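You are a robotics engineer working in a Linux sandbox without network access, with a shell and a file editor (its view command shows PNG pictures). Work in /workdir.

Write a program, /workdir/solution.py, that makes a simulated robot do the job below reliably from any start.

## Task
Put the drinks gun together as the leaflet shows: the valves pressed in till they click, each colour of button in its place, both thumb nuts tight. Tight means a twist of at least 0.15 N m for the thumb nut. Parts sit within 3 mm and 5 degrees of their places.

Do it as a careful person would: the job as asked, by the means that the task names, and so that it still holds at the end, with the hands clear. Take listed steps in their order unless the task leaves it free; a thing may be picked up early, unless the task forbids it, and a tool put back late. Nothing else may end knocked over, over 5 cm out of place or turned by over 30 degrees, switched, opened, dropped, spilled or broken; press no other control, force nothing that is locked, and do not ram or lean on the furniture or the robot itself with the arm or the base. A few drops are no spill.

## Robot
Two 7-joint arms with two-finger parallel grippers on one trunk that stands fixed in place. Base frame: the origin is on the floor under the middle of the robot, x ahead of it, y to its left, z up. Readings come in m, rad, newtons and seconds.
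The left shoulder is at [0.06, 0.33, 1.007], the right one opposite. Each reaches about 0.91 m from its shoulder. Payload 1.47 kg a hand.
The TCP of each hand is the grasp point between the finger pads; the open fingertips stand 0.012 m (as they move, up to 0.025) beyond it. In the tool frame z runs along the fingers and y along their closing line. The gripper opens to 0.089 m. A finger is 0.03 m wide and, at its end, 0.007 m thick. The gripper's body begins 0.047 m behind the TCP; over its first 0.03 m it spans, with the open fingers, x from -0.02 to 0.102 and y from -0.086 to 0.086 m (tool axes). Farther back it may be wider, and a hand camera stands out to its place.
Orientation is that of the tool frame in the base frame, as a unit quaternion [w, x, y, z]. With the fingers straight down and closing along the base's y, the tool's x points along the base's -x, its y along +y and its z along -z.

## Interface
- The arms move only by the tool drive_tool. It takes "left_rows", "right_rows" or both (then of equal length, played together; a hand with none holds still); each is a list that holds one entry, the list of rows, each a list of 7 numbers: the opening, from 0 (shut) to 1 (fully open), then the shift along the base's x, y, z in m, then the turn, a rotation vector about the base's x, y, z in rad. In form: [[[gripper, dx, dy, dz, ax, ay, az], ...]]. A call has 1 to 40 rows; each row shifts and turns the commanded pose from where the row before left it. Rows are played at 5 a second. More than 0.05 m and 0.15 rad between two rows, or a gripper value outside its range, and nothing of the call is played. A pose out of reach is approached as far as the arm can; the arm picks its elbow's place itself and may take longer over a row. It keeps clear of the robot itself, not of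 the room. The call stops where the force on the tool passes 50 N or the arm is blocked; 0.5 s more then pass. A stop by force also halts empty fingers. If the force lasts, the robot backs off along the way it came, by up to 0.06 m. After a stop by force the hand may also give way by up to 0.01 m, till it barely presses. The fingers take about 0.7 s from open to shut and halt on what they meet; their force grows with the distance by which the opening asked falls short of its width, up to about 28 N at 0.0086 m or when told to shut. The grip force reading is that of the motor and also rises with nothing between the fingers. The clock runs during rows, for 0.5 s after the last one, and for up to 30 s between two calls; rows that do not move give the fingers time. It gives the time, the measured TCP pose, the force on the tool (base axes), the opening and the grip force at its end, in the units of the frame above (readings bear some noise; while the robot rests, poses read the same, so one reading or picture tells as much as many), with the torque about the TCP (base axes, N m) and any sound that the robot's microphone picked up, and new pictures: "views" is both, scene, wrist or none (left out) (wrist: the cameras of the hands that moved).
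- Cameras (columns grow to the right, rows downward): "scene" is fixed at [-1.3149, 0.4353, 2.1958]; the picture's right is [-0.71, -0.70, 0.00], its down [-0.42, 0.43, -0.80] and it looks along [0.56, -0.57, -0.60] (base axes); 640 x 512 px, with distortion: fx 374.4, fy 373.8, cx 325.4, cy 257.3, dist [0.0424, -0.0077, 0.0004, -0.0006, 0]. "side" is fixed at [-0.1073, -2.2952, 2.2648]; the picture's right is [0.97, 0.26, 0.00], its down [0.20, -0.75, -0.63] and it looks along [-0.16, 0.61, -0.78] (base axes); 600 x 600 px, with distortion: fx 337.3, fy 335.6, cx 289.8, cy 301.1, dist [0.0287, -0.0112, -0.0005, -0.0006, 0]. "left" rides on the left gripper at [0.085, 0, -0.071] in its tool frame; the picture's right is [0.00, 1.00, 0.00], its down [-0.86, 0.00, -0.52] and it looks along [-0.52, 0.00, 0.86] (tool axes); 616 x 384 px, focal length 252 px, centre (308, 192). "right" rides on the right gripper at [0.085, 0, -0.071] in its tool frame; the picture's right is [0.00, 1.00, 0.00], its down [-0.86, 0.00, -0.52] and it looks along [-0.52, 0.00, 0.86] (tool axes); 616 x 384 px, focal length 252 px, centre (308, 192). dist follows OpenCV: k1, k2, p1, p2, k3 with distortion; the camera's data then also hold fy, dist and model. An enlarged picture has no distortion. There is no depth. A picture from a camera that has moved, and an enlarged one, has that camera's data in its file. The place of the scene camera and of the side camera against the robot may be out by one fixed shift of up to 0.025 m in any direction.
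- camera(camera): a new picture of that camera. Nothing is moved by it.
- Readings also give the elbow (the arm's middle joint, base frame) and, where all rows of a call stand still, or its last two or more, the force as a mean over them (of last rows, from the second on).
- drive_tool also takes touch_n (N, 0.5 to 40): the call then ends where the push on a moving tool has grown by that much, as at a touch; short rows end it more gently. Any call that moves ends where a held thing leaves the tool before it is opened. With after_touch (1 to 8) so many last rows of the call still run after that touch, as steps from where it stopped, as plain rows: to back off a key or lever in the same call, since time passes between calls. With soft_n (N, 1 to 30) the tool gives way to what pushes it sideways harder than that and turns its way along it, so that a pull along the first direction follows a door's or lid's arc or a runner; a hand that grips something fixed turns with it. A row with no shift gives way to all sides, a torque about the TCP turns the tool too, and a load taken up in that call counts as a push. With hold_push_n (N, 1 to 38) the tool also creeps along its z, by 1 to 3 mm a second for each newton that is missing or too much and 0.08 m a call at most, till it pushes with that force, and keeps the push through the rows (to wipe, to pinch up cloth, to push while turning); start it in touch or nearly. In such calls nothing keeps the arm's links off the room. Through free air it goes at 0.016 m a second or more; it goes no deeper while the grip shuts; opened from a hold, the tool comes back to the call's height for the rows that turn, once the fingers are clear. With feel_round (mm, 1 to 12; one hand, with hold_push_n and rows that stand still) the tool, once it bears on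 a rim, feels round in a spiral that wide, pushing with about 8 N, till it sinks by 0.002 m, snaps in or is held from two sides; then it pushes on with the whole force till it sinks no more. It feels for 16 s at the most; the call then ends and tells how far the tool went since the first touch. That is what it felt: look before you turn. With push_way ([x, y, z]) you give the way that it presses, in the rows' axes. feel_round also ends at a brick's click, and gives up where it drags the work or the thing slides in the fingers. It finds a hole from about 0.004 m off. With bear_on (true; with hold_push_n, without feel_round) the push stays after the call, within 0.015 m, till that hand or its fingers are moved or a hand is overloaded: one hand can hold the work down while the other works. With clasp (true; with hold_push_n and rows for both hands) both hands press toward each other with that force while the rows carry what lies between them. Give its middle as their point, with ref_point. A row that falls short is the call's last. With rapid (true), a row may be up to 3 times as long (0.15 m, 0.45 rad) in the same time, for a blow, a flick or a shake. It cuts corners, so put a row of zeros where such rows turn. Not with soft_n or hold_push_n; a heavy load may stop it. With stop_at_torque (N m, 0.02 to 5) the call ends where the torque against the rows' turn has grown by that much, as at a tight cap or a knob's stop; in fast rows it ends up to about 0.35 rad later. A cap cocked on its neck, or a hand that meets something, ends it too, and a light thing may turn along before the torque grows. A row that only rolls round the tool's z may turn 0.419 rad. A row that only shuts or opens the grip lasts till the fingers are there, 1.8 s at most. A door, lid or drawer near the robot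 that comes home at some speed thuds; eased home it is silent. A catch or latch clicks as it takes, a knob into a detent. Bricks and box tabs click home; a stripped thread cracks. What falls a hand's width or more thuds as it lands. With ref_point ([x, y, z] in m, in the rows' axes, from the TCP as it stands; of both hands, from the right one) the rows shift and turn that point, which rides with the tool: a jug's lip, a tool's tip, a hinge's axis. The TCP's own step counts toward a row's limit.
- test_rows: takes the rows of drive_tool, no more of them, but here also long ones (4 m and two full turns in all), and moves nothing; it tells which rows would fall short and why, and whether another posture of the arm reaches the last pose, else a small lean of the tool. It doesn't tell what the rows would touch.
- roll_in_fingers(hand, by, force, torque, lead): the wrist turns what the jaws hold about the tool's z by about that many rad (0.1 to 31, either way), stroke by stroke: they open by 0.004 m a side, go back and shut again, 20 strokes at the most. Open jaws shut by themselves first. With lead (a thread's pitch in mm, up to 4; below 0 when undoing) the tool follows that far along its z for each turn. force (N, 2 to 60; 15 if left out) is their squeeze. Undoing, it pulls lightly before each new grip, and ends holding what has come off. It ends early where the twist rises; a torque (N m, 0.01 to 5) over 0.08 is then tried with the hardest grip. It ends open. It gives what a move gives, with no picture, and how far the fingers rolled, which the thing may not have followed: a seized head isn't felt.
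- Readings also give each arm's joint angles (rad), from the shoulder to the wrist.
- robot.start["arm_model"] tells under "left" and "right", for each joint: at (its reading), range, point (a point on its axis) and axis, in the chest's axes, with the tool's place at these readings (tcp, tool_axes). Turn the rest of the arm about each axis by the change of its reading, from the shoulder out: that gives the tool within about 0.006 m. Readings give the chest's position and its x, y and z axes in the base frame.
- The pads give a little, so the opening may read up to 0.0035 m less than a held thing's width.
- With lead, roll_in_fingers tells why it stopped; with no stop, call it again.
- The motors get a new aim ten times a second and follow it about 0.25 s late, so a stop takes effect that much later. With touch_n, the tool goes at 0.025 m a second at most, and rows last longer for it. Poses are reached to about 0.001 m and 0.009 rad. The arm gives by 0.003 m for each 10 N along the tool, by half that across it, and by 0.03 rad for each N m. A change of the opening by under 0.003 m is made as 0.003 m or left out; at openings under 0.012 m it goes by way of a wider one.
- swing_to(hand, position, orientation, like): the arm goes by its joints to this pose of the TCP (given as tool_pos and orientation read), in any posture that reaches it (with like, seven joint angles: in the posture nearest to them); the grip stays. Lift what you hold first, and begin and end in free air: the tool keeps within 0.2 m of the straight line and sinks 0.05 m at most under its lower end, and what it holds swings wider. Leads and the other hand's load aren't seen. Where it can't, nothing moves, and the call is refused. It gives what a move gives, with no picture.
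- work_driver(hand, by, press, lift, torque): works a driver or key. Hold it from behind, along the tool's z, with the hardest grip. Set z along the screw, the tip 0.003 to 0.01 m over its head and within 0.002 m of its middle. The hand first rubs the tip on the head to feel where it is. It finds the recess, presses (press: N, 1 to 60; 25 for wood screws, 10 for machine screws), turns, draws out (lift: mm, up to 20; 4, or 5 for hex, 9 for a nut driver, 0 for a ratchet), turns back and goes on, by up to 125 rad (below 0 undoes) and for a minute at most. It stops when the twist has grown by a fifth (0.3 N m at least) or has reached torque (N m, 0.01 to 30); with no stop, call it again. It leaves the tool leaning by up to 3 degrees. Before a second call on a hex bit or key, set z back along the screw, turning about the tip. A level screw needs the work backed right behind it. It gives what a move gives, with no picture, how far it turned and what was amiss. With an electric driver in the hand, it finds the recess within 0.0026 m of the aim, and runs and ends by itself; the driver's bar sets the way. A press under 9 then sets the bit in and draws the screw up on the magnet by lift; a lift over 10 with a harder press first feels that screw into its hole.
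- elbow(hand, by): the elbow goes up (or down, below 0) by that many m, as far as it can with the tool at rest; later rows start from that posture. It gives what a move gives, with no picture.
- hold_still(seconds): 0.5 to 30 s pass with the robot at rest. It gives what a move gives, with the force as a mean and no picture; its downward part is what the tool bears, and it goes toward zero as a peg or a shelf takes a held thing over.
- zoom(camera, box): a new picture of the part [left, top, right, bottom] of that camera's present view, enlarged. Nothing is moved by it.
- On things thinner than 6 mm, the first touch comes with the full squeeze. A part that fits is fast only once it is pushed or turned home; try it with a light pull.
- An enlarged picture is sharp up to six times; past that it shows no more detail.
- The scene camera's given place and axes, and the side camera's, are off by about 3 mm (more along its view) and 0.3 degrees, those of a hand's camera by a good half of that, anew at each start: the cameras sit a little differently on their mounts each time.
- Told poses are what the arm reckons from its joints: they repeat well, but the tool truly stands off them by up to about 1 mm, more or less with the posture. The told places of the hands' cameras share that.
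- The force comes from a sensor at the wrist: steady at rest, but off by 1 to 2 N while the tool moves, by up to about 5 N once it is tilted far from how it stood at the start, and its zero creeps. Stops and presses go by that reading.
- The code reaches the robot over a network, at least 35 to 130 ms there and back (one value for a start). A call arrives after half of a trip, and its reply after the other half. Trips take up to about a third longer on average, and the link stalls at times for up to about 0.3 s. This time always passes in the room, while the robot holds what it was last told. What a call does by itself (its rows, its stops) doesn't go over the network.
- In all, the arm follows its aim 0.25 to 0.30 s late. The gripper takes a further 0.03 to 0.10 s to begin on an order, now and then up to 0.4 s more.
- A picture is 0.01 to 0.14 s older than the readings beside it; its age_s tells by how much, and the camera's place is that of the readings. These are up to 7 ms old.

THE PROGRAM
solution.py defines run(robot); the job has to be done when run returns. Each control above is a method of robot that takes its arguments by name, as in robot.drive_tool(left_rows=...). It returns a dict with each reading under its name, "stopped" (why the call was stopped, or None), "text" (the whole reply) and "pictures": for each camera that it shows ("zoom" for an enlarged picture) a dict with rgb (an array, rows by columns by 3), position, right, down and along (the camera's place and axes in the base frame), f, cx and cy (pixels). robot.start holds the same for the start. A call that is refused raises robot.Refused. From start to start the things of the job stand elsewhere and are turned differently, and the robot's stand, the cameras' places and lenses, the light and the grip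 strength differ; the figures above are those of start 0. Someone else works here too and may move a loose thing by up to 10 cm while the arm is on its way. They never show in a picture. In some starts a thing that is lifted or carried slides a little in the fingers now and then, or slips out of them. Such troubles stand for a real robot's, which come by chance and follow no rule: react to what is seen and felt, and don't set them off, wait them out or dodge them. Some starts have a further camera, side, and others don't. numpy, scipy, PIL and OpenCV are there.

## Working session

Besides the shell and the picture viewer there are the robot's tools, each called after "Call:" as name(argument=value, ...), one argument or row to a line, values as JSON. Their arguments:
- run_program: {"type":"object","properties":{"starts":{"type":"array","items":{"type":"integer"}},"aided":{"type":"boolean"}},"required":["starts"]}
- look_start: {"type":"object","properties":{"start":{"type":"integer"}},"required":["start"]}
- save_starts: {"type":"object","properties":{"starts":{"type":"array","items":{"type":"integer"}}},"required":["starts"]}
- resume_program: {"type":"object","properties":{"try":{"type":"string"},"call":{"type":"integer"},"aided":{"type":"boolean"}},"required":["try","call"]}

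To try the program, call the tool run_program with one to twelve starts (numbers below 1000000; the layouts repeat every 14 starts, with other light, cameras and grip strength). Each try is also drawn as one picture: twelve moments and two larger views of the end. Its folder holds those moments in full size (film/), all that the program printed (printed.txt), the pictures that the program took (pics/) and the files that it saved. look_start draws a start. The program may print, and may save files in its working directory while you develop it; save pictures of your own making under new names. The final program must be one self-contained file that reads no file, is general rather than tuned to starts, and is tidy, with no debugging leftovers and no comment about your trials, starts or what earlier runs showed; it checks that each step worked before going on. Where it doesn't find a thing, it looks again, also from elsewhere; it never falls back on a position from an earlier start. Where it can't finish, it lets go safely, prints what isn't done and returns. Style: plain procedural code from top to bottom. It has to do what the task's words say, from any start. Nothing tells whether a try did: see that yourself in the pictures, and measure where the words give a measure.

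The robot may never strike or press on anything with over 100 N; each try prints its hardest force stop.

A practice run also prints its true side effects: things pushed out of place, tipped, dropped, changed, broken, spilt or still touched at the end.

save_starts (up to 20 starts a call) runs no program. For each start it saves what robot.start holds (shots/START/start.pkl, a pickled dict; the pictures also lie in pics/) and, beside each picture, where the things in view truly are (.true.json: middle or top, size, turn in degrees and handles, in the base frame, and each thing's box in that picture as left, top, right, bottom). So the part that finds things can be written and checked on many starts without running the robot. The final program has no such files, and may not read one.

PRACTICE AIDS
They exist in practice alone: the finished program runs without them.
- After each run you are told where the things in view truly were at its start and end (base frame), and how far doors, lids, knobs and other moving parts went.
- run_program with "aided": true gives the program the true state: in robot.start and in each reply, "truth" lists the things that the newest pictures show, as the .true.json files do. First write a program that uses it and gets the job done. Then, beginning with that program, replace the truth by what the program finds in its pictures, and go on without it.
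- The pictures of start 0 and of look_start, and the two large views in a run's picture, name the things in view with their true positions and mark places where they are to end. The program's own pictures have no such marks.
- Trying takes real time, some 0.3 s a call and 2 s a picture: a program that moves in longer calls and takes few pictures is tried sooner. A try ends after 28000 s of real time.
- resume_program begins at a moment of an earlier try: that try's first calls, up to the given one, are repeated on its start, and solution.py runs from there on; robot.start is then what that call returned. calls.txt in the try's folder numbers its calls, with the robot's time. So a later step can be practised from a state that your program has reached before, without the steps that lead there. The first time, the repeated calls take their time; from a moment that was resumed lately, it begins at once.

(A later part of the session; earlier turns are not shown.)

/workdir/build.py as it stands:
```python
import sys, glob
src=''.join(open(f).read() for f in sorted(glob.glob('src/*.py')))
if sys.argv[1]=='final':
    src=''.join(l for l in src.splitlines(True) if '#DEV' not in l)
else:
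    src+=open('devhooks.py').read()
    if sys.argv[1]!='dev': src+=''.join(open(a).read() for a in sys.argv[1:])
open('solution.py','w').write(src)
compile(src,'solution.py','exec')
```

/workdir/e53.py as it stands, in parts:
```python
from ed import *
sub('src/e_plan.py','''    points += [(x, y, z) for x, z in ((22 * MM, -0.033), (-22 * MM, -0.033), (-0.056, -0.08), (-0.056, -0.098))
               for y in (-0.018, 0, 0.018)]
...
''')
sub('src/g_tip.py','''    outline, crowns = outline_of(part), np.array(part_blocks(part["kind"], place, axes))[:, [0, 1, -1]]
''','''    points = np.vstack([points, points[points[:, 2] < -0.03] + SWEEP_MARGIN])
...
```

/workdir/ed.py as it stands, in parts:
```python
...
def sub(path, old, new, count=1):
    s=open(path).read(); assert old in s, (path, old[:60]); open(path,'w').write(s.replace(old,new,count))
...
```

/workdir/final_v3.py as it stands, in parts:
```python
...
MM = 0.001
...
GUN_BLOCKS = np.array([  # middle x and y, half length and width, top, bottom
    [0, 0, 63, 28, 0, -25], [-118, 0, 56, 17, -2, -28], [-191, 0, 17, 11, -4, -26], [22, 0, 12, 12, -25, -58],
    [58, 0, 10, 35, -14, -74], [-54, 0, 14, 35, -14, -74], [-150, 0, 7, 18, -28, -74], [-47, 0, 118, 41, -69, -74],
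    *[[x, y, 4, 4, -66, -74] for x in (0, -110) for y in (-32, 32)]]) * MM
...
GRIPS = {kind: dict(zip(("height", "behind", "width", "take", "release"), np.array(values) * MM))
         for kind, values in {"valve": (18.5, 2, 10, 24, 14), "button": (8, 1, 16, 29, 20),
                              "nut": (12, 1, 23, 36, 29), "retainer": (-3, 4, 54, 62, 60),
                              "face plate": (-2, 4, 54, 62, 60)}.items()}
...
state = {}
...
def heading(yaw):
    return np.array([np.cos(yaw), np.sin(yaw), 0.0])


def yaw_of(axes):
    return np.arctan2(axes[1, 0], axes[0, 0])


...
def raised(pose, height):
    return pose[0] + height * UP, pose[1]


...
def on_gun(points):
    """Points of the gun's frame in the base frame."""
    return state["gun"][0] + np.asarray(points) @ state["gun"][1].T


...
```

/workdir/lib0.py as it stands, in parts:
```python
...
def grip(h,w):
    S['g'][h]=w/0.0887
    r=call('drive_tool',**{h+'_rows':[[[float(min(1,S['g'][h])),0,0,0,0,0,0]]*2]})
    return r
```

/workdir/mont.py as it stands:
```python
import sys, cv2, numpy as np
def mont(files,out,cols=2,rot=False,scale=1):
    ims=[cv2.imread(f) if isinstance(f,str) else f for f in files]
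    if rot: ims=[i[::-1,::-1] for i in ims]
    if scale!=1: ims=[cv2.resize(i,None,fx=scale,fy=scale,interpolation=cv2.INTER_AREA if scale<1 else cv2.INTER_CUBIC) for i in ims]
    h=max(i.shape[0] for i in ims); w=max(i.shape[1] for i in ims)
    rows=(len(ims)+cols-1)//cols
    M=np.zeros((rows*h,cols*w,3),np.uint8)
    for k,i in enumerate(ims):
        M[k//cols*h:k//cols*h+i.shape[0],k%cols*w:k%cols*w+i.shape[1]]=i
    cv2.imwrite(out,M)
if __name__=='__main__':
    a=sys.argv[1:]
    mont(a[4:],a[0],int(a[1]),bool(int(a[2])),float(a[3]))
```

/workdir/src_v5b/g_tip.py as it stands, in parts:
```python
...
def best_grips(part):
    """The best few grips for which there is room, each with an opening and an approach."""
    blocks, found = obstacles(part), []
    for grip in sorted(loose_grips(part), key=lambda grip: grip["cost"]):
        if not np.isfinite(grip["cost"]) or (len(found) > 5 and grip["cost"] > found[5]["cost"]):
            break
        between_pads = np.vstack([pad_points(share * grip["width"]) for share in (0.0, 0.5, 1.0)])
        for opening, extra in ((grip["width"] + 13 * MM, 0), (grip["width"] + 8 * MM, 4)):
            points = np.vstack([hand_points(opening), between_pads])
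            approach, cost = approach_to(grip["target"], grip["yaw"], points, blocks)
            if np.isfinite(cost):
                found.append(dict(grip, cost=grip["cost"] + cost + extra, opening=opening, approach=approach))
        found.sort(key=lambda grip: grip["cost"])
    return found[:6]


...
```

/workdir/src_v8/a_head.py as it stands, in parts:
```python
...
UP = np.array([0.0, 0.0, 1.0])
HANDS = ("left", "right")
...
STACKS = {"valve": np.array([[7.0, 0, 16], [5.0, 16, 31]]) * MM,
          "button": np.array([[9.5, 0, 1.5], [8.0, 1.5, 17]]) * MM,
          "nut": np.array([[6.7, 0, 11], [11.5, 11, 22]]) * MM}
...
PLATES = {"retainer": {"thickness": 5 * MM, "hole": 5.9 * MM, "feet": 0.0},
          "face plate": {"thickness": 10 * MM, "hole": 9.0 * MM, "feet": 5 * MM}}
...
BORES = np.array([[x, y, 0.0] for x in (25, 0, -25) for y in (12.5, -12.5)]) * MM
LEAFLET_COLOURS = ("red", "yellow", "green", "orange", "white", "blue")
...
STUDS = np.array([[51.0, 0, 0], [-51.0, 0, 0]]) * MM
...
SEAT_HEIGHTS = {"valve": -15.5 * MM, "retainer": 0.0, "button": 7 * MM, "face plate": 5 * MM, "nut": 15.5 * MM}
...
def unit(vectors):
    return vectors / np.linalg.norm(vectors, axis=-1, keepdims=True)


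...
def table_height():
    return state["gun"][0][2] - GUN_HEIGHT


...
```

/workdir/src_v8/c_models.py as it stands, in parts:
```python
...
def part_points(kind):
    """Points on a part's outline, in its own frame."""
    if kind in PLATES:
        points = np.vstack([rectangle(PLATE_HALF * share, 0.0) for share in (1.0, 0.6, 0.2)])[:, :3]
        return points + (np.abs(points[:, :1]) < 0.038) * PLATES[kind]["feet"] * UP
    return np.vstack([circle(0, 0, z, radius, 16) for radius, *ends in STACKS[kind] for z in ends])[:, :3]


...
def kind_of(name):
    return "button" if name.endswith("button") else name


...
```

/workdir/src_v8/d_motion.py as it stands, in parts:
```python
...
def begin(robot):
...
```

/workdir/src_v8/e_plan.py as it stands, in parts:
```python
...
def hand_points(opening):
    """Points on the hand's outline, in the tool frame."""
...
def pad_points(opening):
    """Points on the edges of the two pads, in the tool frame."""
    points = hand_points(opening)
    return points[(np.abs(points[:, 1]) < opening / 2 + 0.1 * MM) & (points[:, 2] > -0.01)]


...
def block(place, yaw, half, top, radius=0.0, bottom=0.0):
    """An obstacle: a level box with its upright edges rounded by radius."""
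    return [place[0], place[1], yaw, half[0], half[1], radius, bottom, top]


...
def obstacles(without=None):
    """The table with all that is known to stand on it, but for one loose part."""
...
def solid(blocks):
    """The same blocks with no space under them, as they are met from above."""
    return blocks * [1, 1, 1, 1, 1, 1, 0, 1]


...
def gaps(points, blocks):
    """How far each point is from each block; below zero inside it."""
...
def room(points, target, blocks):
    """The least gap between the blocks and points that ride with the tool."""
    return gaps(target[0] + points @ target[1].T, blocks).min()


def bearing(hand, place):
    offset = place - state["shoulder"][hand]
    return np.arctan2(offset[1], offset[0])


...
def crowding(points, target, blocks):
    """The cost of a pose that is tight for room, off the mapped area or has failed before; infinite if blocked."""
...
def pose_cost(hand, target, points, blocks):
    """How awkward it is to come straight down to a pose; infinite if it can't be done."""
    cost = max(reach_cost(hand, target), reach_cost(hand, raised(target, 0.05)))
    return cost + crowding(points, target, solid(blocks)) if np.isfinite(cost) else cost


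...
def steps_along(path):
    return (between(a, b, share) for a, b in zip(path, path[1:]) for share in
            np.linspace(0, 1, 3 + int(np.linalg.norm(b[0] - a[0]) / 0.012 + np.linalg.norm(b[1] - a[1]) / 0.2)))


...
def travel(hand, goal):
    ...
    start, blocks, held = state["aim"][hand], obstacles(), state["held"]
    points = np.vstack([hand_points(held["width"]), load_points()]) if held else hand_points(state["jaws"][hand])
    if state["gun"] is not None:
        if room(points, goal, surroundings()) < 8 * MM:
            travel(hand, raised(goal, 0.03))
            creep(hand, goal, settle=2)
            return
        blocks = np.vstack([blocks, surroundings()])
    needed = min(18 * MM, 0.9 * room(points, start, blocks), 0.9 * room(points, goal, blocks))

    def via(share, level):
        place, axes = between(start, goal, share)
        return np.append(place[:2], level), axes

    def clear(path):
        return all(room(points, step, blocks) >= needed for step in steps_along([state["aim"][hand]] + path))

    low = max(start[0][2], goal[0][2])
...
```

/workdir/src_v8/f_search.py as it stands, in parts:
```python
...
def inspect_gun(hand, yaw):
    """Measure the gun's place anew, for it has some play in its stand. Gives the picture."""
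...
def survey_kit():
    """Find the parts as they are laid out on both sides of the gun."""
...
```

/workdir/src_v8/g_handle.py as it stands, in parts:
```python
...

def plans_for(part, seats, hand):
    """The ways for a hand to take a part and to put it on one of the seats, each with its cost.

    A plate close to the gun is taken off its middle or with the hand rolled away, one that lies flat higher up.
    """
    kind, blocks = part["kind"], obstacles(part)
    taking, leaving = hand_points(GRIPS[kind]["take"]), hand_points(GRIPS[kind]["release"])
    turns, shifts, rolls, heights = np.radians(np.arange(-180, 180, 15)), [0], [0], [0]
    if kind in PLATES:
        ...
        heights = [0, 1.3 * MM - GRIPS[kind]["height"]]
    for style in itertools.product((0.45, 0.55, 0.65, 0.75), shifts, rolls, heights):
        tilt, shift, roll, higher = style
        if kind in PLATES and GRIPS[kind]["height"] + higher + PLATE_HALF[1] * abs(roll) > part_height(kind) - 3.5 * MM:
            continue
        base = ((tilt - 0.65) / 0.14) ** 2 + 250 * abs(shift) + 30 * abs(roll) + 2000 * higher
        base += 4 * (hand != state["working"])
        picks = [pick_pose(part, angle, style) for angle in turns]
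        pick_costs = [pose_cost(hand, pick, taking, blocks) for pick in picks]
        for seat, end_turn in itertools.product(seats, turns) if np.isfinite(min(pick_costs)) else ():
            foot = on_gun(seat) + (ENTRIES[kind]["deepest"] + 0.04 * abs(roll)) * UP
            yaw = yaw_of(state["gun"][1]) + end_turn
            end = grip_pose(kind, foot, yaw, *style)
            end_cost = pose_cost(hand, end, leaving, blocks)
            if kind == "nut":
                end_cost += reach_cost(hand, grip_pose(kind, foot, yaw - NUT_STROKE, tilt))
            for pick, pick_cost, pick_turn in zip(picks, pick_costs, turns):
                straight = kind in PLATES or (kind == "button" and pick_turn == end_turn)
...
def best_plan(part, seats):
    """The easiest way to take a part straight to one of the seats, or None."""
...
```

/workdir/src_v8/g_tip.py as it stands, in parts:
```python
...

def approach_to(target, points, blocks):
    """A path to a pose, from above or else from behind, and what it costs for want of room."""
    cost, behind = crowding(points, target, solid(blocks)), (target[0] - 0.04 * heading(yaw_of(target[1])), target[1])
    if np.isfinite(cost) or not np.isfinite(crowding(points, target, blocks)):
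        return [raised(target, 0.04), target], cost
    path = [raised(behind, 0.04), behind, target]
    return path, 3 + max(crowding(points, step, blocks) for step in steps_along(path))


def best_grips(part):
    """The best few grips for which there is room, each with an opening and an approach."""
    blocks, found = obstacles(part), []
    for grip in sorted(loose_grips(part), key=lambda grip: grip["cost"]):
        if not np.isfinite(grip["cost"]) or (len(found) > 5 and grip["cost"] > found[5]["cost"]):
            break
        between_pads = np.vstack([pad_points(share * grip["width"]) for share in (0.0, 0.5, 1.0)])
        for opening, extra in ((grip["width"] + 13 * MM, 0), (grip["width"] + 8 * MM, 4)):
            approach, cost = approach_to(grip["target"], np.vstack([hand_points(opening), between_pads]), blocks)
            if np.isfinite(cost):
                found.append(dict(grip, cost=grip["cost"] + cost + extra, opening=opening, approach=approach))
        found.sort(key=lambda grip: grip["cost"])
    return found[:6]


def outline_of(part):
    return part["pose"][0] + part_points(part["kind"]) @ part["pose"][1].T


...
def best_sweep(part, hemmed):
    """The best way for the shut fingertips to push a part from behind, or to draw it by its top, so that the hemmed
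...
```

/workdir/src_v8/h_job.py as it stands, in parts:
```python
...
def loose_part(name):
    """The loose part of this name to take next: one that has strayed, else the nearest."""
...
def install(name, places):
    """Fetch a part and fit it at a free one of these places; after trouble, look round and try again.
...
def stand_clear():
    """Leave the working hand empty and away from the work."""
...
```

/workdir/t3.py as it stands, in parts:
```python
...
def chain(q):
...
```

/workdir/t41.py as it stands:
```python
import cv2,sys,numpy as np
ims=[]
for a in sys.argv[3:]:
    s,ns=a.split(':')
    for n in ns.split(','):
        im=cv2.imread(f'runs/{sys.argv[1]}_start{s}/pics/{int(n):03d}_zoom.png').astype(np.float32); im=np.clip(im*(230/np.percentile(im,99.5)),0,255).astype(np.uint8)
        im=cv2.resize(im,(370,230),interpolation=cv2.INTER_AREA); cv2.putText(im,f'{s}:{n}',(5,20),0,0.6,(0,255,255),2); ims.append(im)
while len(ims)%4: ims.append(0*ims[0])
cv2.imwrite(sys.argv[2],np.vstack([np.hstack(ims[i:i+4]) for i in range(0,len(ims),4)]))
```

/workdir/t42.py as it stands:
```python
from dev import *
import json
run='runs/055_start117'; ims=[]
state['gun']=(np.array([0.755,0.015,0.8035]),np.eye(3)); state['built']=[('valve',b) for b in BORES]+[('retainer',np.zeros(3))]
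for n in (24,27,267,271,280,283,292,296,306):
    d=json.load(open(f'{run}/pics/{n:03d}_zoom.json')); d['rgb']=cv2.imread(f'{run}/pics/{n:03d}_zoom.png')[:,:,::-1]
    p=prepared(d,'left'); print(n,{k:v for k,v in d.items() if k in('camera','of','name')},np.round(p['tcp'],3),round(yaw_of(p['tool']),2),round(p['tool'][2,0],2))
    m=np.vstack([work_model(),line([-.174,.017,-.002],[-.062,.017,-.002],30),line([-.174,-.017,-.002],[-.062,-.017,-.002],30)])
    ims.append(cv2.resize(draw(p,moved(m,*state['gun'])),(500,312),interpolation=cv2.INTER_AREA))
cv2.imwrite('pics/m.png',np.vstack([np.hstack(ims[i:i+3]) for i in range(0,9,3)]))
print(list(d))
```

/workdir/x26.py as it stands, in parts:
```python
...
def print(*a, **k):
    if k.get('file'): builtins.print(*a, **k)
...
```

View /workdir/pics/m.png

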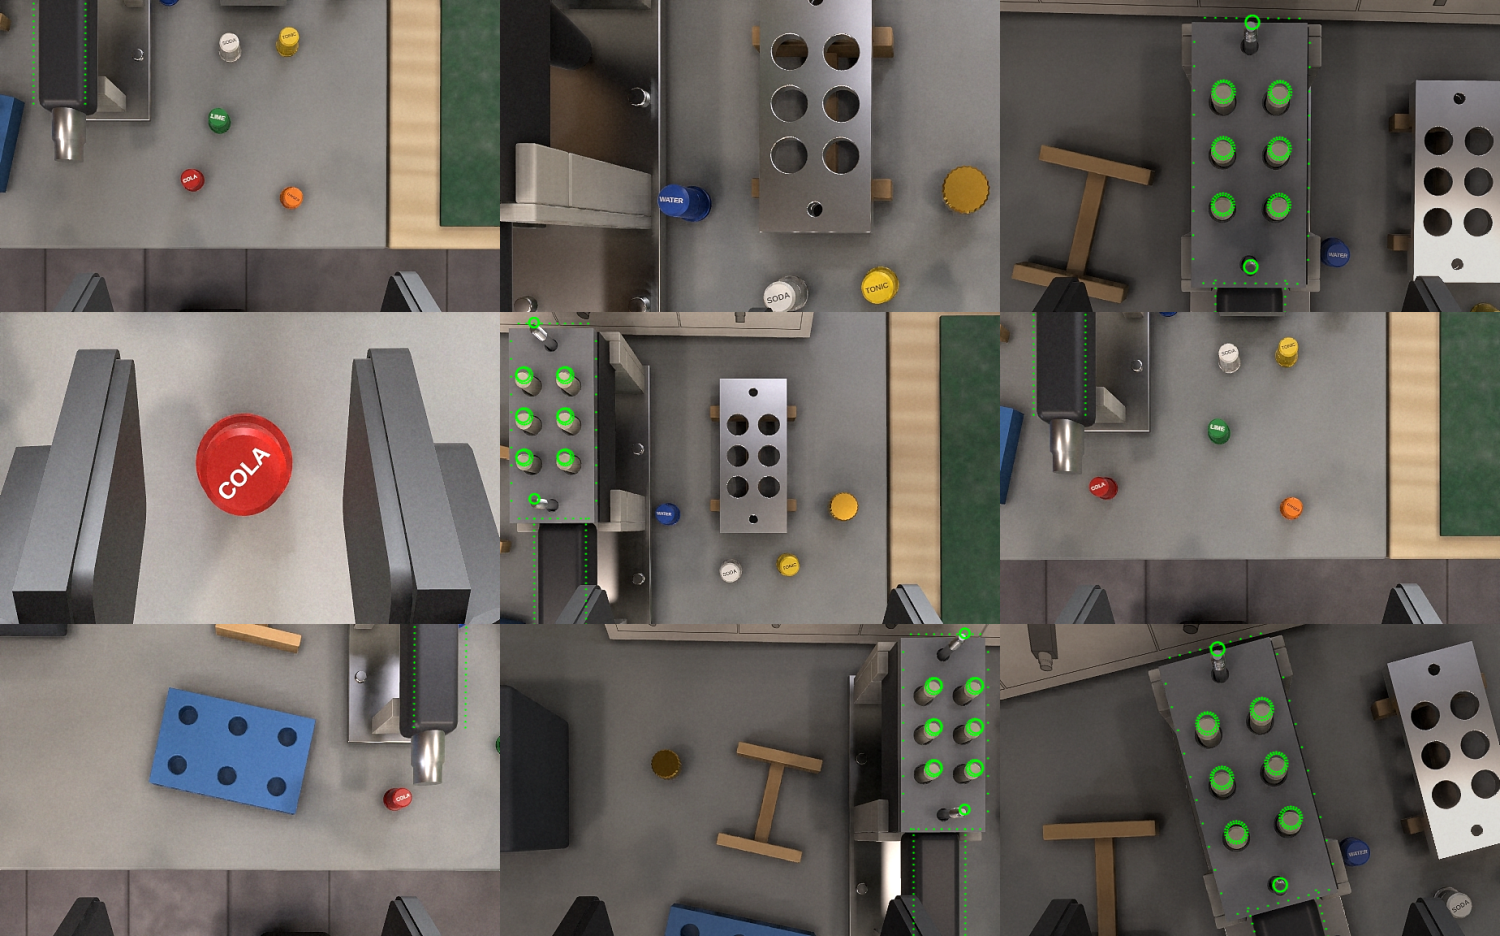

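```bash
cd /workdir && sed -i 's/for n in (24,27,267,271,280,283,292,296,306)/for n in (299,302,309,317,324,375,391,401,405)/' t42.py && python3 t42.py && cat > solution.py <<'EOF'
def run(robot):
    print(robot.start["text"][:900])
    r = robot.camera(camera="right")
    r = robot.camera(camera="left")
EOF
```

```text
299 {} [0.4  0.01 0.82] 0.0 0.51
302 {} [ 0.46 -0.12  0.82] 0.0 0.51
309 {} [0.53 0.01 0.81] 0.1 0.68
317 {} [0.77 0.03 0.88] -0.38 0.68
324 {} [0.77 0.03 0.86] -0.37 0.68
375 {} [ 0.65 -0.11  0.93] 0.0 0.51
391 {} [0.65 0.14 0.93] 0.01 0.51
401 {} [0.69 0.03 0.89] -0.25 0.51
405 {} [ 0.59 -0.16  0.81] -0.76 0.6
['position', 'right', 'down', 'along', 'f', 'cx', 'cy', 'age_s', 'rgb']
```

View /workdir/pics/m.png

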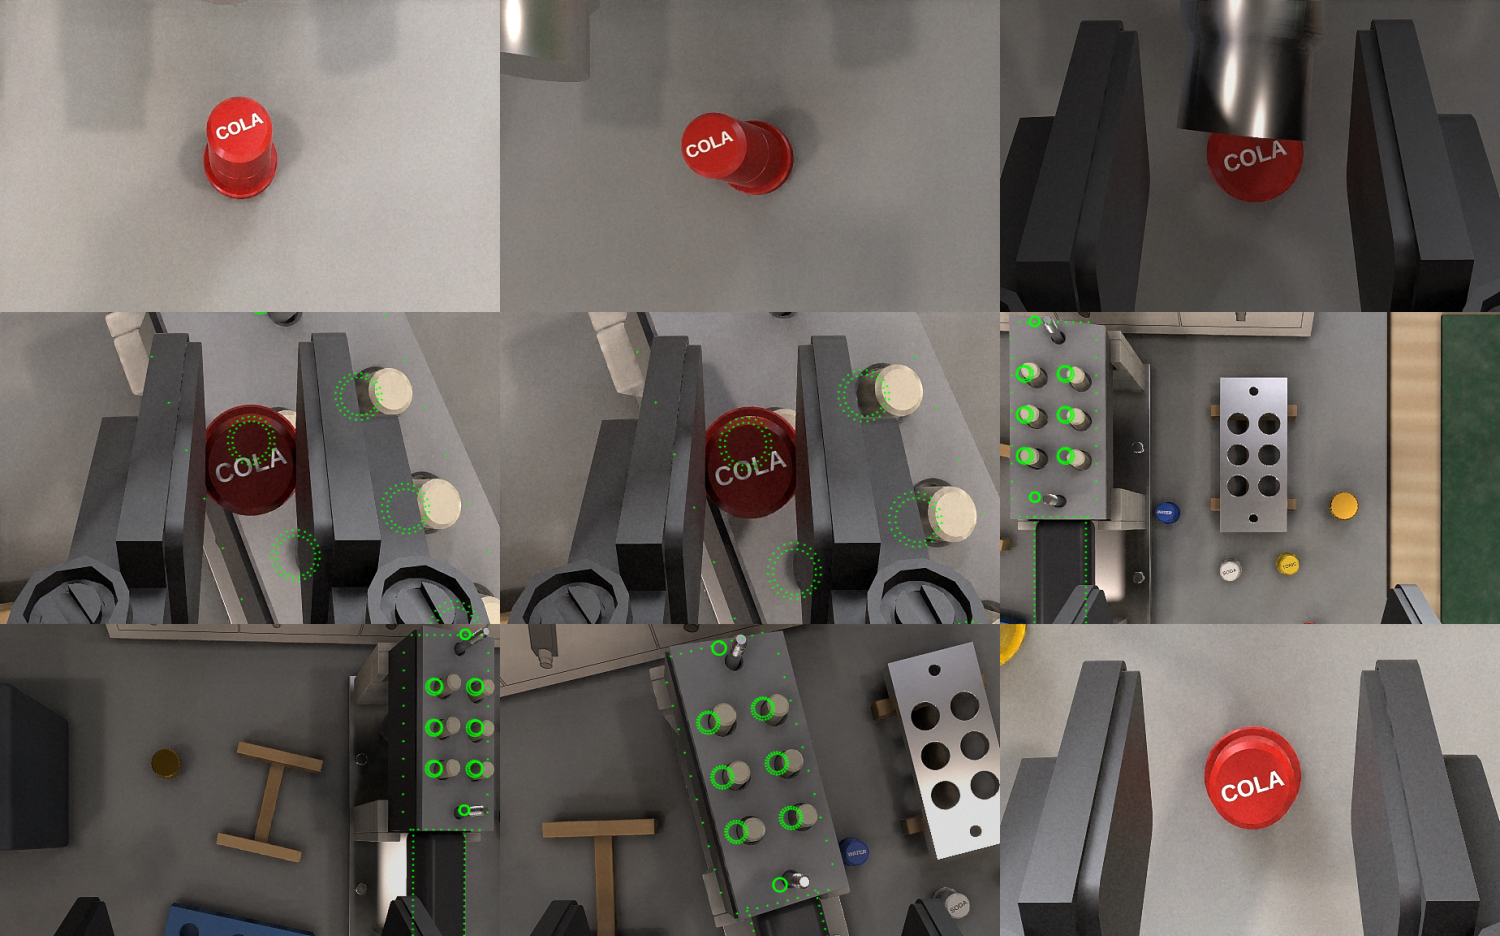

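Call:
resume_program(
  try="055_start117",
  call=277,
)

```text
start 117: the program ran to its end; ended at 331 s after 2 calls; force stops 0; side effects: soda gun is still touched; button red is still touched; picture: runs/056_start117/film.png
truly, at the start (base frame, m): red button middle [0.539, -0.062, 0.738], turned -67.0 degrees; yellow button middle [0.656, -0.143, 0.738], turned -73.0 degrees; green button middle [0.589, -0.084, 0.738], turned -102.0 degrees; orange button middle [0.524, -0.146, 0.738], turned -122.0 degrees; white button middle [0.651, -0.094, 0.738], turned -73.0 degrees; blue button middle [0.7, -0.04, 0.738], turned -95.0 degrees; retainer plate middle [0.718, 0.123, 0.744], turned -103.0 degrees; face plate middle [0.746, -0.113, 0.747], turned -90.0 degrees; valve cartridge middle [0.569, 0.199, 0.749], turned -102.0 degrees; valve cartridge middle [0.56, 0.158, 0.749], turned -102.0 degrees; valve cartridge middle [0.551, 0.116, 0.749], turned -102.0 degrees; valve cartridge middle [0.61, 0.19, 0.749], turned -102.0 degrees; valve cartridge middle [0.601, 0.149, 0.749], turned -102.0 degrees; valve cartridge middle [0.592, 0.108, 0.749], turned -102.0 degrees; thumb nut middle [0.749, 0.207, 0.741], turned -89.0 degrees; thumb nut middle [0.705, -0.186, 0.741], turned -100.0 degrees
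truly, at the end (base frame, m): red button middle [0.542, 0.013, 0.778], turned -68.0 degrees; yellow button middle [0.656, -0.143, 0.738], turned -73.0 degrees; green button middle [0.589, -0.084, 0.738], turned -102.0 degrees; orange button middle [0.524, -0.146, 0.738], turned -122.0 degrees; white button middle [0.651, -0.094, 0.738], turned -73.0 degrees; blue button middle [0.7, -0.04, 0.738], turned -95.0 degrees; retainer plate middle [0.757, 0.015, 0.813], turned -90.0 degrees; face plate middle [0.746, -0.113, 0.747], turned -90.0 degrees; thumb nut middle [0.749, 0.207, 0.741], turned -89.0 degrees; thumb nut middle [0.705, -0.186, 0.741], turned -100.0 degrees; valve rack middle [0.58, 0.153, 0.737], turned -102.0 degrees; drinks gun middle [0.682, 0.014, 0.799], turned -90.0 degrees; plate rest middle [0.718, 0.123, 0.736], turned -103.0 degrees; plate rest middle [0.746, -0.113, 0.736], turned -90.0 degrees; shipping label middle [0.698, 0.355, 0.805], turned -90.0 degrees; label feeder middle [0.731, 0.355, 0.767], turned -90.0 degrees
clock: 331.1
left_tool_pos: [0.5338, 0.0121, 0.8057]
left_orientation: [-0.016, 0.93, 0.047, 0.365]
left_contact_force: [-0.3, 0.1, -1.8]
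left_moment: [-0.01, 0.04, 0.03]
left_opening: 0.0161
left_gripper_force: 28.4
left_joint angles: [-1.267, -1.052, 2.059, 2.15, 1.182, 0.164, 0.175]
left_elbow: [0.025, 0.062, 1.131]
right_tool_pos: [0.3597, -0.3792, 1.0369]
right_orientation: [0.001, 0.969, 0.0, 0.249]
right_contact_force: [-0.2, -0.2, -0.3]
right_moment: [0.0, -0.04, -0.02]
right_opening: 0.0888
right_gripper_force: 0.1
right_joint angles: [-0.298, -1.063, 0.051, 2.789, 0.209, 0.935, -0.346]
right_elbow: [-0.16, -0.26, 1.1949]
left joints allow a turn about the tool's z of: [5.061, -2.967]
chest position: [-0.0002, 0.0002, 1.0069]
chest axes: [[1.0, 0.0, 0.0], [0.0, 1.0, 0.0], [0.0, 0.0, 1.0]]
```

```bash
cd /workdir && cp final_v3.py solution.py && cat > e54.py <<'EOF'
from ed import *
sub('src/e_plan.py','''def bearing(hand, place):''','''def under_gun(points):
    """Whether any of these points would, on its way up, lift the gun, which only lies in its stand."""
    (_, _, level), axes = state["gun"]
    shade = [block(on_gun([x, y, 0]), yaw_of(axes), half, level + bottom) for x, y, *half, _, bottom in GUN_BLOCKS[:3]]
    return gaps(points, np.array(shade)).min() < 3 * MM


def bearing(hand, place):''')
sub('src/e_plan.py','''    needed = min(18 * MM, 0.9 * room(points, start, blocks), 0.9 * room(points, goal, blocks))
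''','''    least = min(18 * MM, 0.9 * room(points, start, blocks), 0.9 * room(points, goal, blocks))
''')
sub('src/e_plan.py','''    def clear(path):
        return all(room(points, step, blocks) >= needed for step in steps_along([state["aim"][hand]] + path))
''','''    def needed(step):
        away = min(np.hypot(*(step[0] - end[0])[:2]) for end in (start, goal))
        return max(least, min(8 * MM, least + 0.4 * away))

    def clear(path):
        return all(room(points, step, blocks) >= needed(step) for step in steps_along([state["aim"][hand]] + path))
''')
sub('src/g_handle.py','''def plans_for(part, seats, hand):''','''def lifts_free(part, pick):
    """Whether a part and the fingers, shut on it or on nothing, can rise straight up."""
    pads = pad_points(GRIPS[part["kind"]]["width"])
    return not under_gun(np.vstack([outline_of(part), pick[0] + np.vstack([pads, pads * [1, 0, 1]]) @ pick[1].T]))


def plans_for(part, seats, hand):''')
sub('src/g_handle.py','''        pick_costs = [pose_cost(hand, pick, taking, blocks) for pick in picks]
''','''        pick_costs = [pose_cost(hand, pick, taking, blocks) if lifts_free(part, pick) else np.inf for pick in picks]
''')
sub('src/g_tip.py','''def approach_to(target, points, blocks):
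    """A path to a pose, from above or else from behind, and what it costs for want of room."""
    cost, behind = crowding(points, target, solid(blocks)), (target[0] - 0.04 * heading(yaw_of(target[1])), target[1])
    if np.isfinite(cost) or not np.isfinite(crowding(points, target, blocks)):
        return [raised(target, 0.04), target], cost
''','''def approach_to(target, points, blocks, roofed=False):
    """A path to a pose, from above or else from behind, and what it costs for want of room."""
    cost = np.inf if roofed else crowding(points, target, solid(blocks))
    if np.isfinite(cost) or not np.isfinite(crowding(points, target, blocks)):
        return [raised(target, 0.04), target], cost
    behind = target[0] - 0.04 * heading(yaw_of(target[1])), target[1]
''')
sub('src/g_tip.py','''    """The best few grips for which there is room, each with an opening and an approach."""
    blocks, found = obstacles(part), []
''','''    """The best few grips for which there is room, each with an opening and an approach that is also the way back."""
    blocks, outline, found = obstacles(part), outline_of(part), []
''')
sub('src/g_tip.py','''            approach, cost = approach_to(grip["target"], np.vstack([hand_points(opening), between_pads]), blocks)
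            if np.isfinite(cost):
''','''            points = np.vstack([hand_points(opening), between_pads])
            approach, cost = approach_to(grip["target"], points, blocks, under_gun(outline))
            if np.isfinite(cost) and not under_gun(outline + approach[1][0] - grip["target"][0]):
''')
EOF
python3 e54.py; awk 'length>120 && !/#DEV/' src/*.py; cat x25.py; grep -n "def fingertip" -A22 src/*.py; grep -n "def part_points" -A14 src/*.py; python3 - <<'EOF'
from dev import *
import time
t=time.time()
for _ in range(100): pad_points(0.016)
print((time.time()-t)*10,'ms')
EOF
```

```text
def run(robot):
    restore_at(robot, '050_start94', 'b5', 198, right=0.0)
    state['loose'] = [p for p in state['loose'] if p['kind'] != 'valve']
    back_off()
    try:
        install('valve', [BORES[5]])
        install('retainer', [np.zeros(3)])
    except Trouble as t:
        print('stopped', t)
    stand_clear()
src/c_models.py:91:def fingertip(opening):
src/c_models.py-92-    """How far the fingertips stand beyond the TCP: the fingers swing on 55 mm links."""
src/c_models.py-93-    return np.sqrt(0.055 ** 2 - (opening / 2 - 0.0089) ** 2) - 0.030
src/c_models.py-94-
src/c_models.py-95-
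src/c_models.py-96-def corner_pose(point, yaw, tilt, opening, roll=0.0):
src/c_models.py-97-    """The tool's pose with the middle between the pads' lowest corners at point."""
src/c_models.py-98-    axes = leaning(yaw, tilt, roll)
src/c_models.py-99-    return point - axes @ [-0.015 if tilt >= 0 else 0.015, 0, fingertip(opening)], axes
src/c_models.py-100-
src/c_models.py-101-
src/c_models.py-102-def behind_fingers(pic, points):
src/c_models.py-103-    sight = (sight_lines(points, pic["eye"], 0.3, 2 * MM) - pic["tcp"]) @ pic["tool"]
src/c_models.py-104-    out = np.abs(sight[..., 1]) - pic["opening"] / 2
src/c_models.py-105-    back = fingertip(pic["opening"]) - sight[..., 2]
src/c_models.py-106-    thickness = np.interp(back, [0, 0.006, 0.03, 0.06], [0.009, 0.014, 0.018, 0.05])
src/c_models.py-107-    return ((out > -0.6 * MM) & (out < thickness) & (np.abs(sight[..., 0]) < 0.016) & (back > -MM)).any(axis=1)
src/c_models.py-108-
src/c_models.py-109-
src/c_models.py-110-def in_view(pic, model):
src/c_models.py-111-    """The part of a model that is in the picture and not behind the fingers."""
src/c_models.py-112-    pixels = project(pic, model[:, :3])
src/c_models.py-113-    inside = ((pixels > 3) & (pixels < np.array(pic["rgb"].shape[1::-1]) - 3)).all(axis=1)
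src/c_models.py:83:def part_points(kind):
src/c_models.py-84-    """Points on a part's outline, in its own frame."""
src/c_models.py-85-    if kind in PLATES:
src/c_models.py-86-        points = np.vstack([rectangle(PLATE_HALF * share, 0.0) for share in (1.0, 0.6, 0.2)])[:, :3]
src/c_models.py-87-        return points + (np.abs(points[:, :1]) < 0.038) * PLATES[kind]["feet"] * UP
src/c_models.py-88-    return np.vstack([circle(0, 0, z, radius, 16) for radius, *ends in STACKS[kind] for z in ends])[:, :3]
src/c_models.py-89-
src/c_models.py-90-
src/c_models.py-91-def fingertip(opening):
src/c_models.py-92-    """How far the fingertips stand beyond the TCP: the fingers swing on 55 mm links."""
src/c_models.py-93-    return np.sqrt(0.055 ** 2 - (opening / 2 - 0.0089) ** 2) - 0.030
src/c_models.py-94-
src/c_models.py-95-
src/c_models.py-96-def corner_pose(point, yaw, tilt, opening, roll=0.0):
src/c_models.py-97-    """The tool's pose with the middle between the pads' lowest corners at point."""
1.4268732070922852 ms
```

```bash
cd /workdir && cat > t43.py <<'EOF'
# offline: upright parts put near or under the gun; check the way back independently
from dev import *
import sys, time
def log(*a): pass
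def use(h): state['working']=h
def reachable(h,p): return True
def load(run,name):
    n,d=pickle.load(open(f'/workdir/runs/{run}/cp_{name}.pkl','rb')); state.update(d)
def rel(p): return np.round((p-state['gun'][0])@state['gun'][1]/MM)
def make(i):
    rng=np.random.default_rng(i)
    while True:
        s=rng.choice([88,89,90,91,92,93,95,96,97,98,99]); b=rng.choice([0,2,4,5,6,7,8,9,10,11,12,13,14,15])
        load(f'050_start{s}',f'b{b}'); state['mishaps']=[]
        name=state['wanted'][0]; kind=kind_of(name)
        src=loose_part(name); state['loose']=[p for p in state['loose'] if p is not src]
        blocks=obstacles()
        for _ in range(6):
            p=src['pose'][0]+rng.uniform(0.04,0.1)*heading(rng.uniform(0,7)); p[2]=table_height()
            pts=p+part_points(kind)@src['pose'][1].T
            if gaps(pts+MM*UP,blocks[1:]).min()<1*MM: continue
            x,y,_=rel(p)
            if x<-260 or x>95 or abs(y)>(100 if kind in PLATES else 55): continue
            part=dict(kind=kind,name=name,pose=(p,src['pose'][1]),sure=True,support=.5); state['loose'].append(part)
            return s,b,part
def clearance(part,path,width):
    pts=np.vstack([hand_points(width),(outline_of(part)-path[0][0])@path[0][1]])
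    (_,_,level),axes=state['gun']
    g=np.array([block(on_gun([x,y,0]),yaw_of(axes),half,level+top,0,level+bottom) for x,y,*half,top,bottom in GUN_BLOCKS[:4]])
    return min(room(pts,s,g) for s in steps_along(path))/MM
seed=int(sys.argv[1]); N=int(sys.argv[2])
for i in range(seed,seed+N) if len(sys.argv)<4 else map(int,sys.argv[3:]):
    s,b,part=make(i); t=time.time(); chain=[]; start=rel(part['pose'][0]); kind=part['kind']; ug=under_gun(outline_of(part))
    n=sum(k==kind for k,_ in state['built'])
    seats=[(np.zeros(3) if kind in PLATES else STUDS[n] if kind=='nut' else BORES[n])+SEAT_HEIGHTS[kind]*UP]
    if kind=='nut': seats=[q for q in STUDS+SEAT_HEIGHTS[kind]*UP if not any(np.allclose(q,w) for _,w in state['built'])]
    res='LOOP'
    for _ in range(6):
        plan=best_plan(part,seats); bother=plan['pick_cost'] if plan else np.inf
        grips=best_grips(part) if kind in STACKS and bother>14 else []
        least=min([bother-8]+[g['cost'] for g in grips])
        sweep=best_sweep(part,part) if least>22 else None
        if sweep and sweep['cost']<least:
            sh=sweep['out'][0][0]-sweep['in'][-1][0]
            if not sweep['press']: sh=sh-3*MM*unit(sh)
            chain.append(f"{'draw' if sweep['press'] else 'push'}{np.round(sh[:2]@state['gun'][1][:2,:2]/MM)}")
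            part['pose']=(part['pose'][0]+sh,part['pose'][1])
        elif grips and grips[0]['cost']+8<bother:
            g=grips[0]; res=f"REGRIP {g['cost']:.0f} n{len(g['approach'])} clear {min(clearance(part,g['approach'][::-1],g['width']) for g in grips):.0f}"; break
        elif plan:
            res=f"PLAN {bother:.0f} clear {clearance(part,[plan['pick'],raised(plan['pick'],0.08)],GRIPS[kind]['width']):.0f}"; break
        else: res='DEAD'; break
    print(i,s,b,kind,start[:2],'U' if ug else '',*chain,res,f'{time.time()-t:.0f}s',flush=True)
EOF
export OMP_NUM_THREADS=1 OPENBLAS_NUM_THREADS=1; (timeout 400 python3 t43.py 0 36 > o43a.txt 2>&1 &) ; timeout 400 python3 t43.py 100 36 > o43b.txt 2>&1; sleep 20; cat o43a.txt o43b.txt | cut -c1-130
```

```text
Traceback (most recent call last):
  File "/workdir/src/d_motion.py", line 7, in call
    reply = getattr(state["robot"], control)(**arguments)
                    ~~~~~^^^^^^^^^
KeyError: 'robot'

During handling of the above exception, another exception occurred:

Traceback (most recent call last):
  File "/workdir/t43.py", line 39, in <module>
    plan=best_plan(part,seats); bother=plan['pick_cost'] if plan else np.inf
  File "/workdir/src/g_handle.py", line 70, in best_plan
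    if reachable(hand, [raised(pick, 0.1), pick, raised(pick, 0.1), raised(end, 0.05), end]):
       ~~~~~~~~~^^^^^^^^^^^^^^^^^^^^^^^^^^^^^^^^^^^^^^^^^^^^^^^^^^^^^^^^^^^^^^^^^^^^^^^^^^^^
  File "/workdir/src/e_plan.py", line 148, in reachable
    reply = call("test_rows", **{f"{hand}_rows": [rows_through(hand, poses, 0.2, 0.6)]})
  File "/workdir/src/d_motion.py", line 8, in call
    except state["robot"].Refused as refusal:
           ~~~~~^^^^^^^^^
KeyError: 'robot'
Traceback (most recent call last):
  File "/workdir/src/d_motion.py", line 7, in call
    reply = getattr(state["robot"], control)(**arguments)
                    ~~~~~^^^^^^^^^
KeyError: 'robot'

During handling of the above exception, another exception occurred:

Traceback (most recent call last):
  File "/workdir/t43.py", line 39, in <module>
    plan=best_plan(part,seats); bother=plan['pick_cost'] if plan else np.inf
  File "/workdir/src/g_handle.py", line 70, in best_plan
    if reachable(hand, [raised(pick, 0.1), pick, raised(pick, 0.1), raised(end, 0.05), end]):
       ~~~~~~~~~^^^^^^^^^^^^^^^^^^^^^^^^^^^^^^^^^^^^^^^^^^^^^^^^^^^^^^^^^^^^^^^^^^^^^^^^^^^^
  File "/workdir/src/e_plan.py", line 148, in reachable
    reply = call("test_rows", **{f"{hand}_rows": [rows_through(hand, poses, 0.2, 0.6)]})
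  File "/workdir/src/d_motion.py", line 8, in call
    except state["robot"].Refused as refusal:
           ~~~~~^^^^^^^^^
KeyError: 'robot'
```

```bash
cd /workdir && sed -i 's/^def load(run,name):/import dev; dev.use=use; dev.reachable=reachable; dev.log=log\ndef load(run,name):/' t43.py; export OMP_NUM_THREADS=1 OPENBLAS_NUM_THREADS=1; (timeout 400 python3 t43.py 0 32 > o43a.txt 2>&1 &) ; timeout 400 python3 t43.py 100 32 > o43b.txt 2>&1; sleep 20; cat o43a.txt o43b.txt | cut -c1-130
```

```text
0 95 0 valve [-228.   52.]  PLAN 0 clear 20 1s
1 99 5 valve [-193.   32.]  REGRIP 0 n2 clear 3 8s
2 98 5 valve [-122.   51.]  PLAN 0 clear 9 0s
3 97 2 valve [-173.   42.]  PLAN 1 clear 4 0s
4 91 14 nut [-156.   53.]  PLAN 0 clear 7 1s
5 99 5 valve [-232.   38.]  PLAN 0 clear 15 1s
6 98 7 button [-249.  -24.]  PLAN 0 clear 16 1s
7 99 9 button [-227.   30.]  PLAN 0 clear 5 1s
8 96 0 valve [-207.   48.]  PLAN 1 clear 11 1s
9 98 11 button [-54. -52.]  DEAD 51s
10 96 11 button [-208.  -40.]  PLAN 0 clear 3 0s
11 89 2 valve [-237.   39.]  PLAN 0 clear 18 1s
12 98 5 valve [-202.    8.] U REGRIP 3 n3 clear 5 90s
13 96 0 valve [-175.   55.]  PLAN 1 clear 12 0s
14 88 2 valve [-68.  53.]  PLAN 3 clear 7 0s
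15 99 11 button [-202.  -44.]  PLAN 2 clear 7 0s
16 93 9 button [-168.  -51.]  PLAN 2 clear 8 0s
17 98 7 button [-210.   -5.] U REGRIP 3 n3 clear 5 74s
18 98 7 button [-252.   19.]  PLAN 0 clear 18 1s
19 95 7 button [-235.  -21.]  PLAN 2 clear 9 0s
20 98 5 valve [-186.   18.] U REGRIP 4 n3 clear 3 86s
21 96 11 button [-178.  -48.]  PLAN 2 clear 3 0s
22 88 9 button [  5. -53.]  PLAN 3 clear 3 0s
100 95 9 button [-243.  -39.]  PLAN 0 clear 13 1s
101 93 11 button [-205.  -28.]  REGRIP 0 n2 clear 4 10s
102 97 9 button [-234.  -54.]  PLAN 1 clear 24 1s
103 97 2 valve [-185.   46.]  PLAN 1 clear 7 0s
104 97 5 valve [-175.   21.] U REGRIP 6 n3 clear 3 48s
105 98 12 button [-190.  -54.]  PLAN 0 clear 19 0s
106 98 5 valve [-212.   36.]  PLAN 0 clear 4 0s
107 98 2 valve [-212.   39.]  PLAN 0 clear 4 0s
108 99 2 valve [-242.   36.]  PLAN 0 clear 20 1s
109 97 5 valve [-195.   25.]  REGRIP 1 n2 clear 4 25s
110 96 9 button [-188.    8.] U REGRIP 3 n3 clear 3 44s
111 97 4 valve [-128.   54.]  PLAN 0 clear 11 0s
112 95 7 button [-185.  -43.]  PLAN 1 clear 6 0s
113 96 2 valve [-108.   54.]  PLAN 2 clear 12 1s
114 97 9 button [-202.   -3.] U REGRIP 4 n3 clear 5 83s
115 88 2 valve [-115.   52.]  PLAN 1 clear 10 1s
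116 98 5 valve [-242.   48.]  PLAN 0 clear 28 1s
117 89 5 valve [-101.   53.]  PLAN 0 clear 11 1s
118 90 7 button [-235.  -15.]  PLAN 1 clear 5 1s
119 93 11 button [-194.  -30.]  REGRIP 0 n2 clear 3 22s
120 92 5 valve [-97.  54.]  PLAN 0 clear 12 1s
121 95 7 button [-219.  -30.]  REGRIP 0 n2 clear 5 8s
122 90 2 valve [-225.   44.]  PLAN 0 clear 10 1s
123 93 9 button [-249.  -51.]  PLAN 0 clear 30 1s
124 99 2 valve [-254.    8.]  PLAN 0 clear 20 1s
125 89 9 button [-206.  -51.]  PLAN 0 clear 9 0s
126 88 9 button [ 20. -53.]  REGRIP 4 n2 clear 3 16s
127 95 0 valve [-223.   33.]  PLAN 0 clear 6 0s
128 98 2 valve [-173.   22.] U REGRIP 8 n3 clear 0 71s
129 95 7 button [-190.  -55.]  PLAN 1 clear 11 0s
130 98 2 valve [-209.   34.]  PLAN 2 clear 3 0s
131 99 8 button [-197.  -50.]  PLAN 0 clear 12 0s
```

```bash
cd /workdir && cat > x27.py <<'EOF'


def run(robot):
    steps = [(f"{colour} button", [bore]) for colour, bore in zip(LEAFLET_COLOURS, BORES)]
    steps += [("face plate", [np.zeros(3)]), ("nut", STUDS), ("nut", STUDS)]
    robot.start['pictures'] = {h: robot.camera(camera=h)['pictures'][h] for h in HANDS}
    if 'arm_model' not in robot.start:
        robot.start['arm_model'] = _pk.load(open('/workdir/shots/117/start.pkl', 'rb'))['arm_model']
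    begin(robot)
    state['wanted'] = [name for name, _ in steps]
    state['built'] = [('valve', b + SEAT_HEIGHTS['valve'] * UP) for b in BORES] + [('retainer', np.zeros(3))]
    state['gun'] = (np.array([0.755, 0.015, 0.8035]), np.eye(3)); state['working'] = 'left'
    inspect_gun('left', 0.0)
    survey_kit()
    state['loose'] = [p for p in state['loose'] if p['name'] != 'red button']
    try:
        for name, places in steps[:2]:
            install(name, places)
    except Trouble as t:
        print('stopped', t)
    stand_clear()
EOF
python3 build.py x27.py
```

```text
(no output)
```

Call:
save_starts(
  starts=[117],
)

```text
shots/117: start.pkl, pics/000_scene.true.json, pics/000_right.true.json, pics/000_left.true.json, pics/000_side.true.json
```

Call:
resume_program(
  try="055_start117",
  call=244,
)

```text
start 117: the program ran to its end; ended at 506 s after 139 calls; force stops 0; side effects: none; picture: runs/058_start117/film.png
truly, at the start (base frame, m): red button middle [0.539, -0.062, 0.738], turned -67.0 degrees; yellow button middle [0.656, -0.143, 0.738], turned -73.0 degrees; green button middle [0.589, -0.084, 0.738], turned -102.0 degrees; orange button middle [0.524, -0.146, 0.738], turned -122.0 degrees; white button middle [0.651, -0.094, 0.738], turned -73.0 degrees; blue button middle [0.7, -0.04, 0.738], turned -95.0 degrees; retainer plate middle [0.718, 0.123, 0.744], turned -103.0 degrees; face plate middle [0.746, -0.113, 0.747], turned -90.0 degrees; valve cartridge middle [0.569, 0.199, 0.749], turned -102.0 degrees; valve cartridge middle [0.56, 0.158, 0.749], turned -102.0 degrees; valve cartridge middle [0.551, 0.116, 0.749], turned -102.0 degrees; valve cartridge middle [0.61, 0.19, 0.749], turned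 -102.0 degrees; valve cartridge middle [0.601, 0.149, 0.749], turned -102.0 degrees; valve cartridge middle [0.592, 0.108, 0.749], turned -102.0 degrees; thumb nut middle [0.749, 0.207, 0.741], turned -89.0 degrees; thumb nut middle [0.705, -0.186, 0.741], turned -100.0 degrees
truly, at the end (base frame, m): red button middle [0.78, 0.027, 0.82], turned -90.0 degrees; yellow button middle [0.779, 0.003, 0.819], turned -90.0 degrees; green button middle [0.589, -0.084, 0.738], turned -102.0 degrees; orange button middle [0.524, -0.146, 0.738], turned -122.0 degrees; white button middle [0.651, -0.094, 0.738], turned -73.0 degrees; blue button middle [0.7, -0.04, 0.738], turned -95.0 degrees; retainer plate middle [0.754, 0.016, 0.806], turned -90.0 degrees; face plate middle [0.746, -0.113, 0.747], turned -90.0 degrees; valve cartridge middle [0.78, 0.028, 0.804], turned -117.0 degrees; valve cartridge middle [0.78, 0.003, 0.803], turned -116.0 degrees; valve cartridge middle [0.755, 0.028, 0.803], turned -103.0 degrees; valve cartridge middle [0.755, 0.003, 0.803], turned -131.0 degrees; valve cartridge middle [0.729, 0.028, 0.803], turned -102.0 degrees; valve cartridge middle [0.73, 0.003, 0.803], turned -118.0 degrees; thumb nut middle [0.749, 0.207, 0.741], turned -89.0 degrees; thumb nut middle [0.705, -0.186, 0.741], turned -100.0 degrees
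```

```bash
cd /workdir && ./S runs/058_start117 | cut -c1-200 | head -30; python3 - <<'EOF'
import glob,json,os
for s in (114,122,116):
    ns=sorted(int(os.path.basename(f).split('_')[0]) for f in glob.glob(f'/workdir/runs/055_start{s}/pics/*_zoom.json'))
    print(s,' '.join(str(n) for n in ns if n>340))
EOF
```

```text
== runs/058_start117
[53] locate red button [541. 13.84 738.2 ] [0. 0. 1.] 0.66 gap -0.437 False
[59] locate nut [ 704.02 -186.15 740.11] [-0. 0. 1.] 0.599 gap -0.989 False
[61] REGRIP red button left 3.25 yaw 5.694 tilt 0.95 0.95 axis [ 0.81 0. -0.58] 3 0.016 0.029
[84] locate red button [518.42 -34.53 735.8 ] [-0. -0. 1.] 0.692 gap -2.828 False
114 344 351 355 363 370 375 382 389 396 404 407 415 431 435 445 448 451 455 458 461 464 467 474 488 491 496 499 512 515 518 522 525 528 531 534 540 555 558 561 564 567 570 574 577 581 584 591 646 650 659 662 665 669 672 675 678 681 686 701 704 708 722 725 730 733 740 793
122 343 353 357 369 372 375 378 381 384 387 391 395 410 413 417 420 428 435 439 447 454 458 461 468 493 498 506 558 562 569 628
116 345 349 357 364 370 379 382 393 396 399 402 405 408 412 415 426 429 437 444 448 451 459 471 475 483 522 528 532 539 593
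```

```bash
cd /workdir && python3 t41.py 055 pics/r1.png 114:435,464,474,488,499,531,540,555,574,584,650,678,686,701,708,722 122:357,391,395,410
```

```text
(no output)
```

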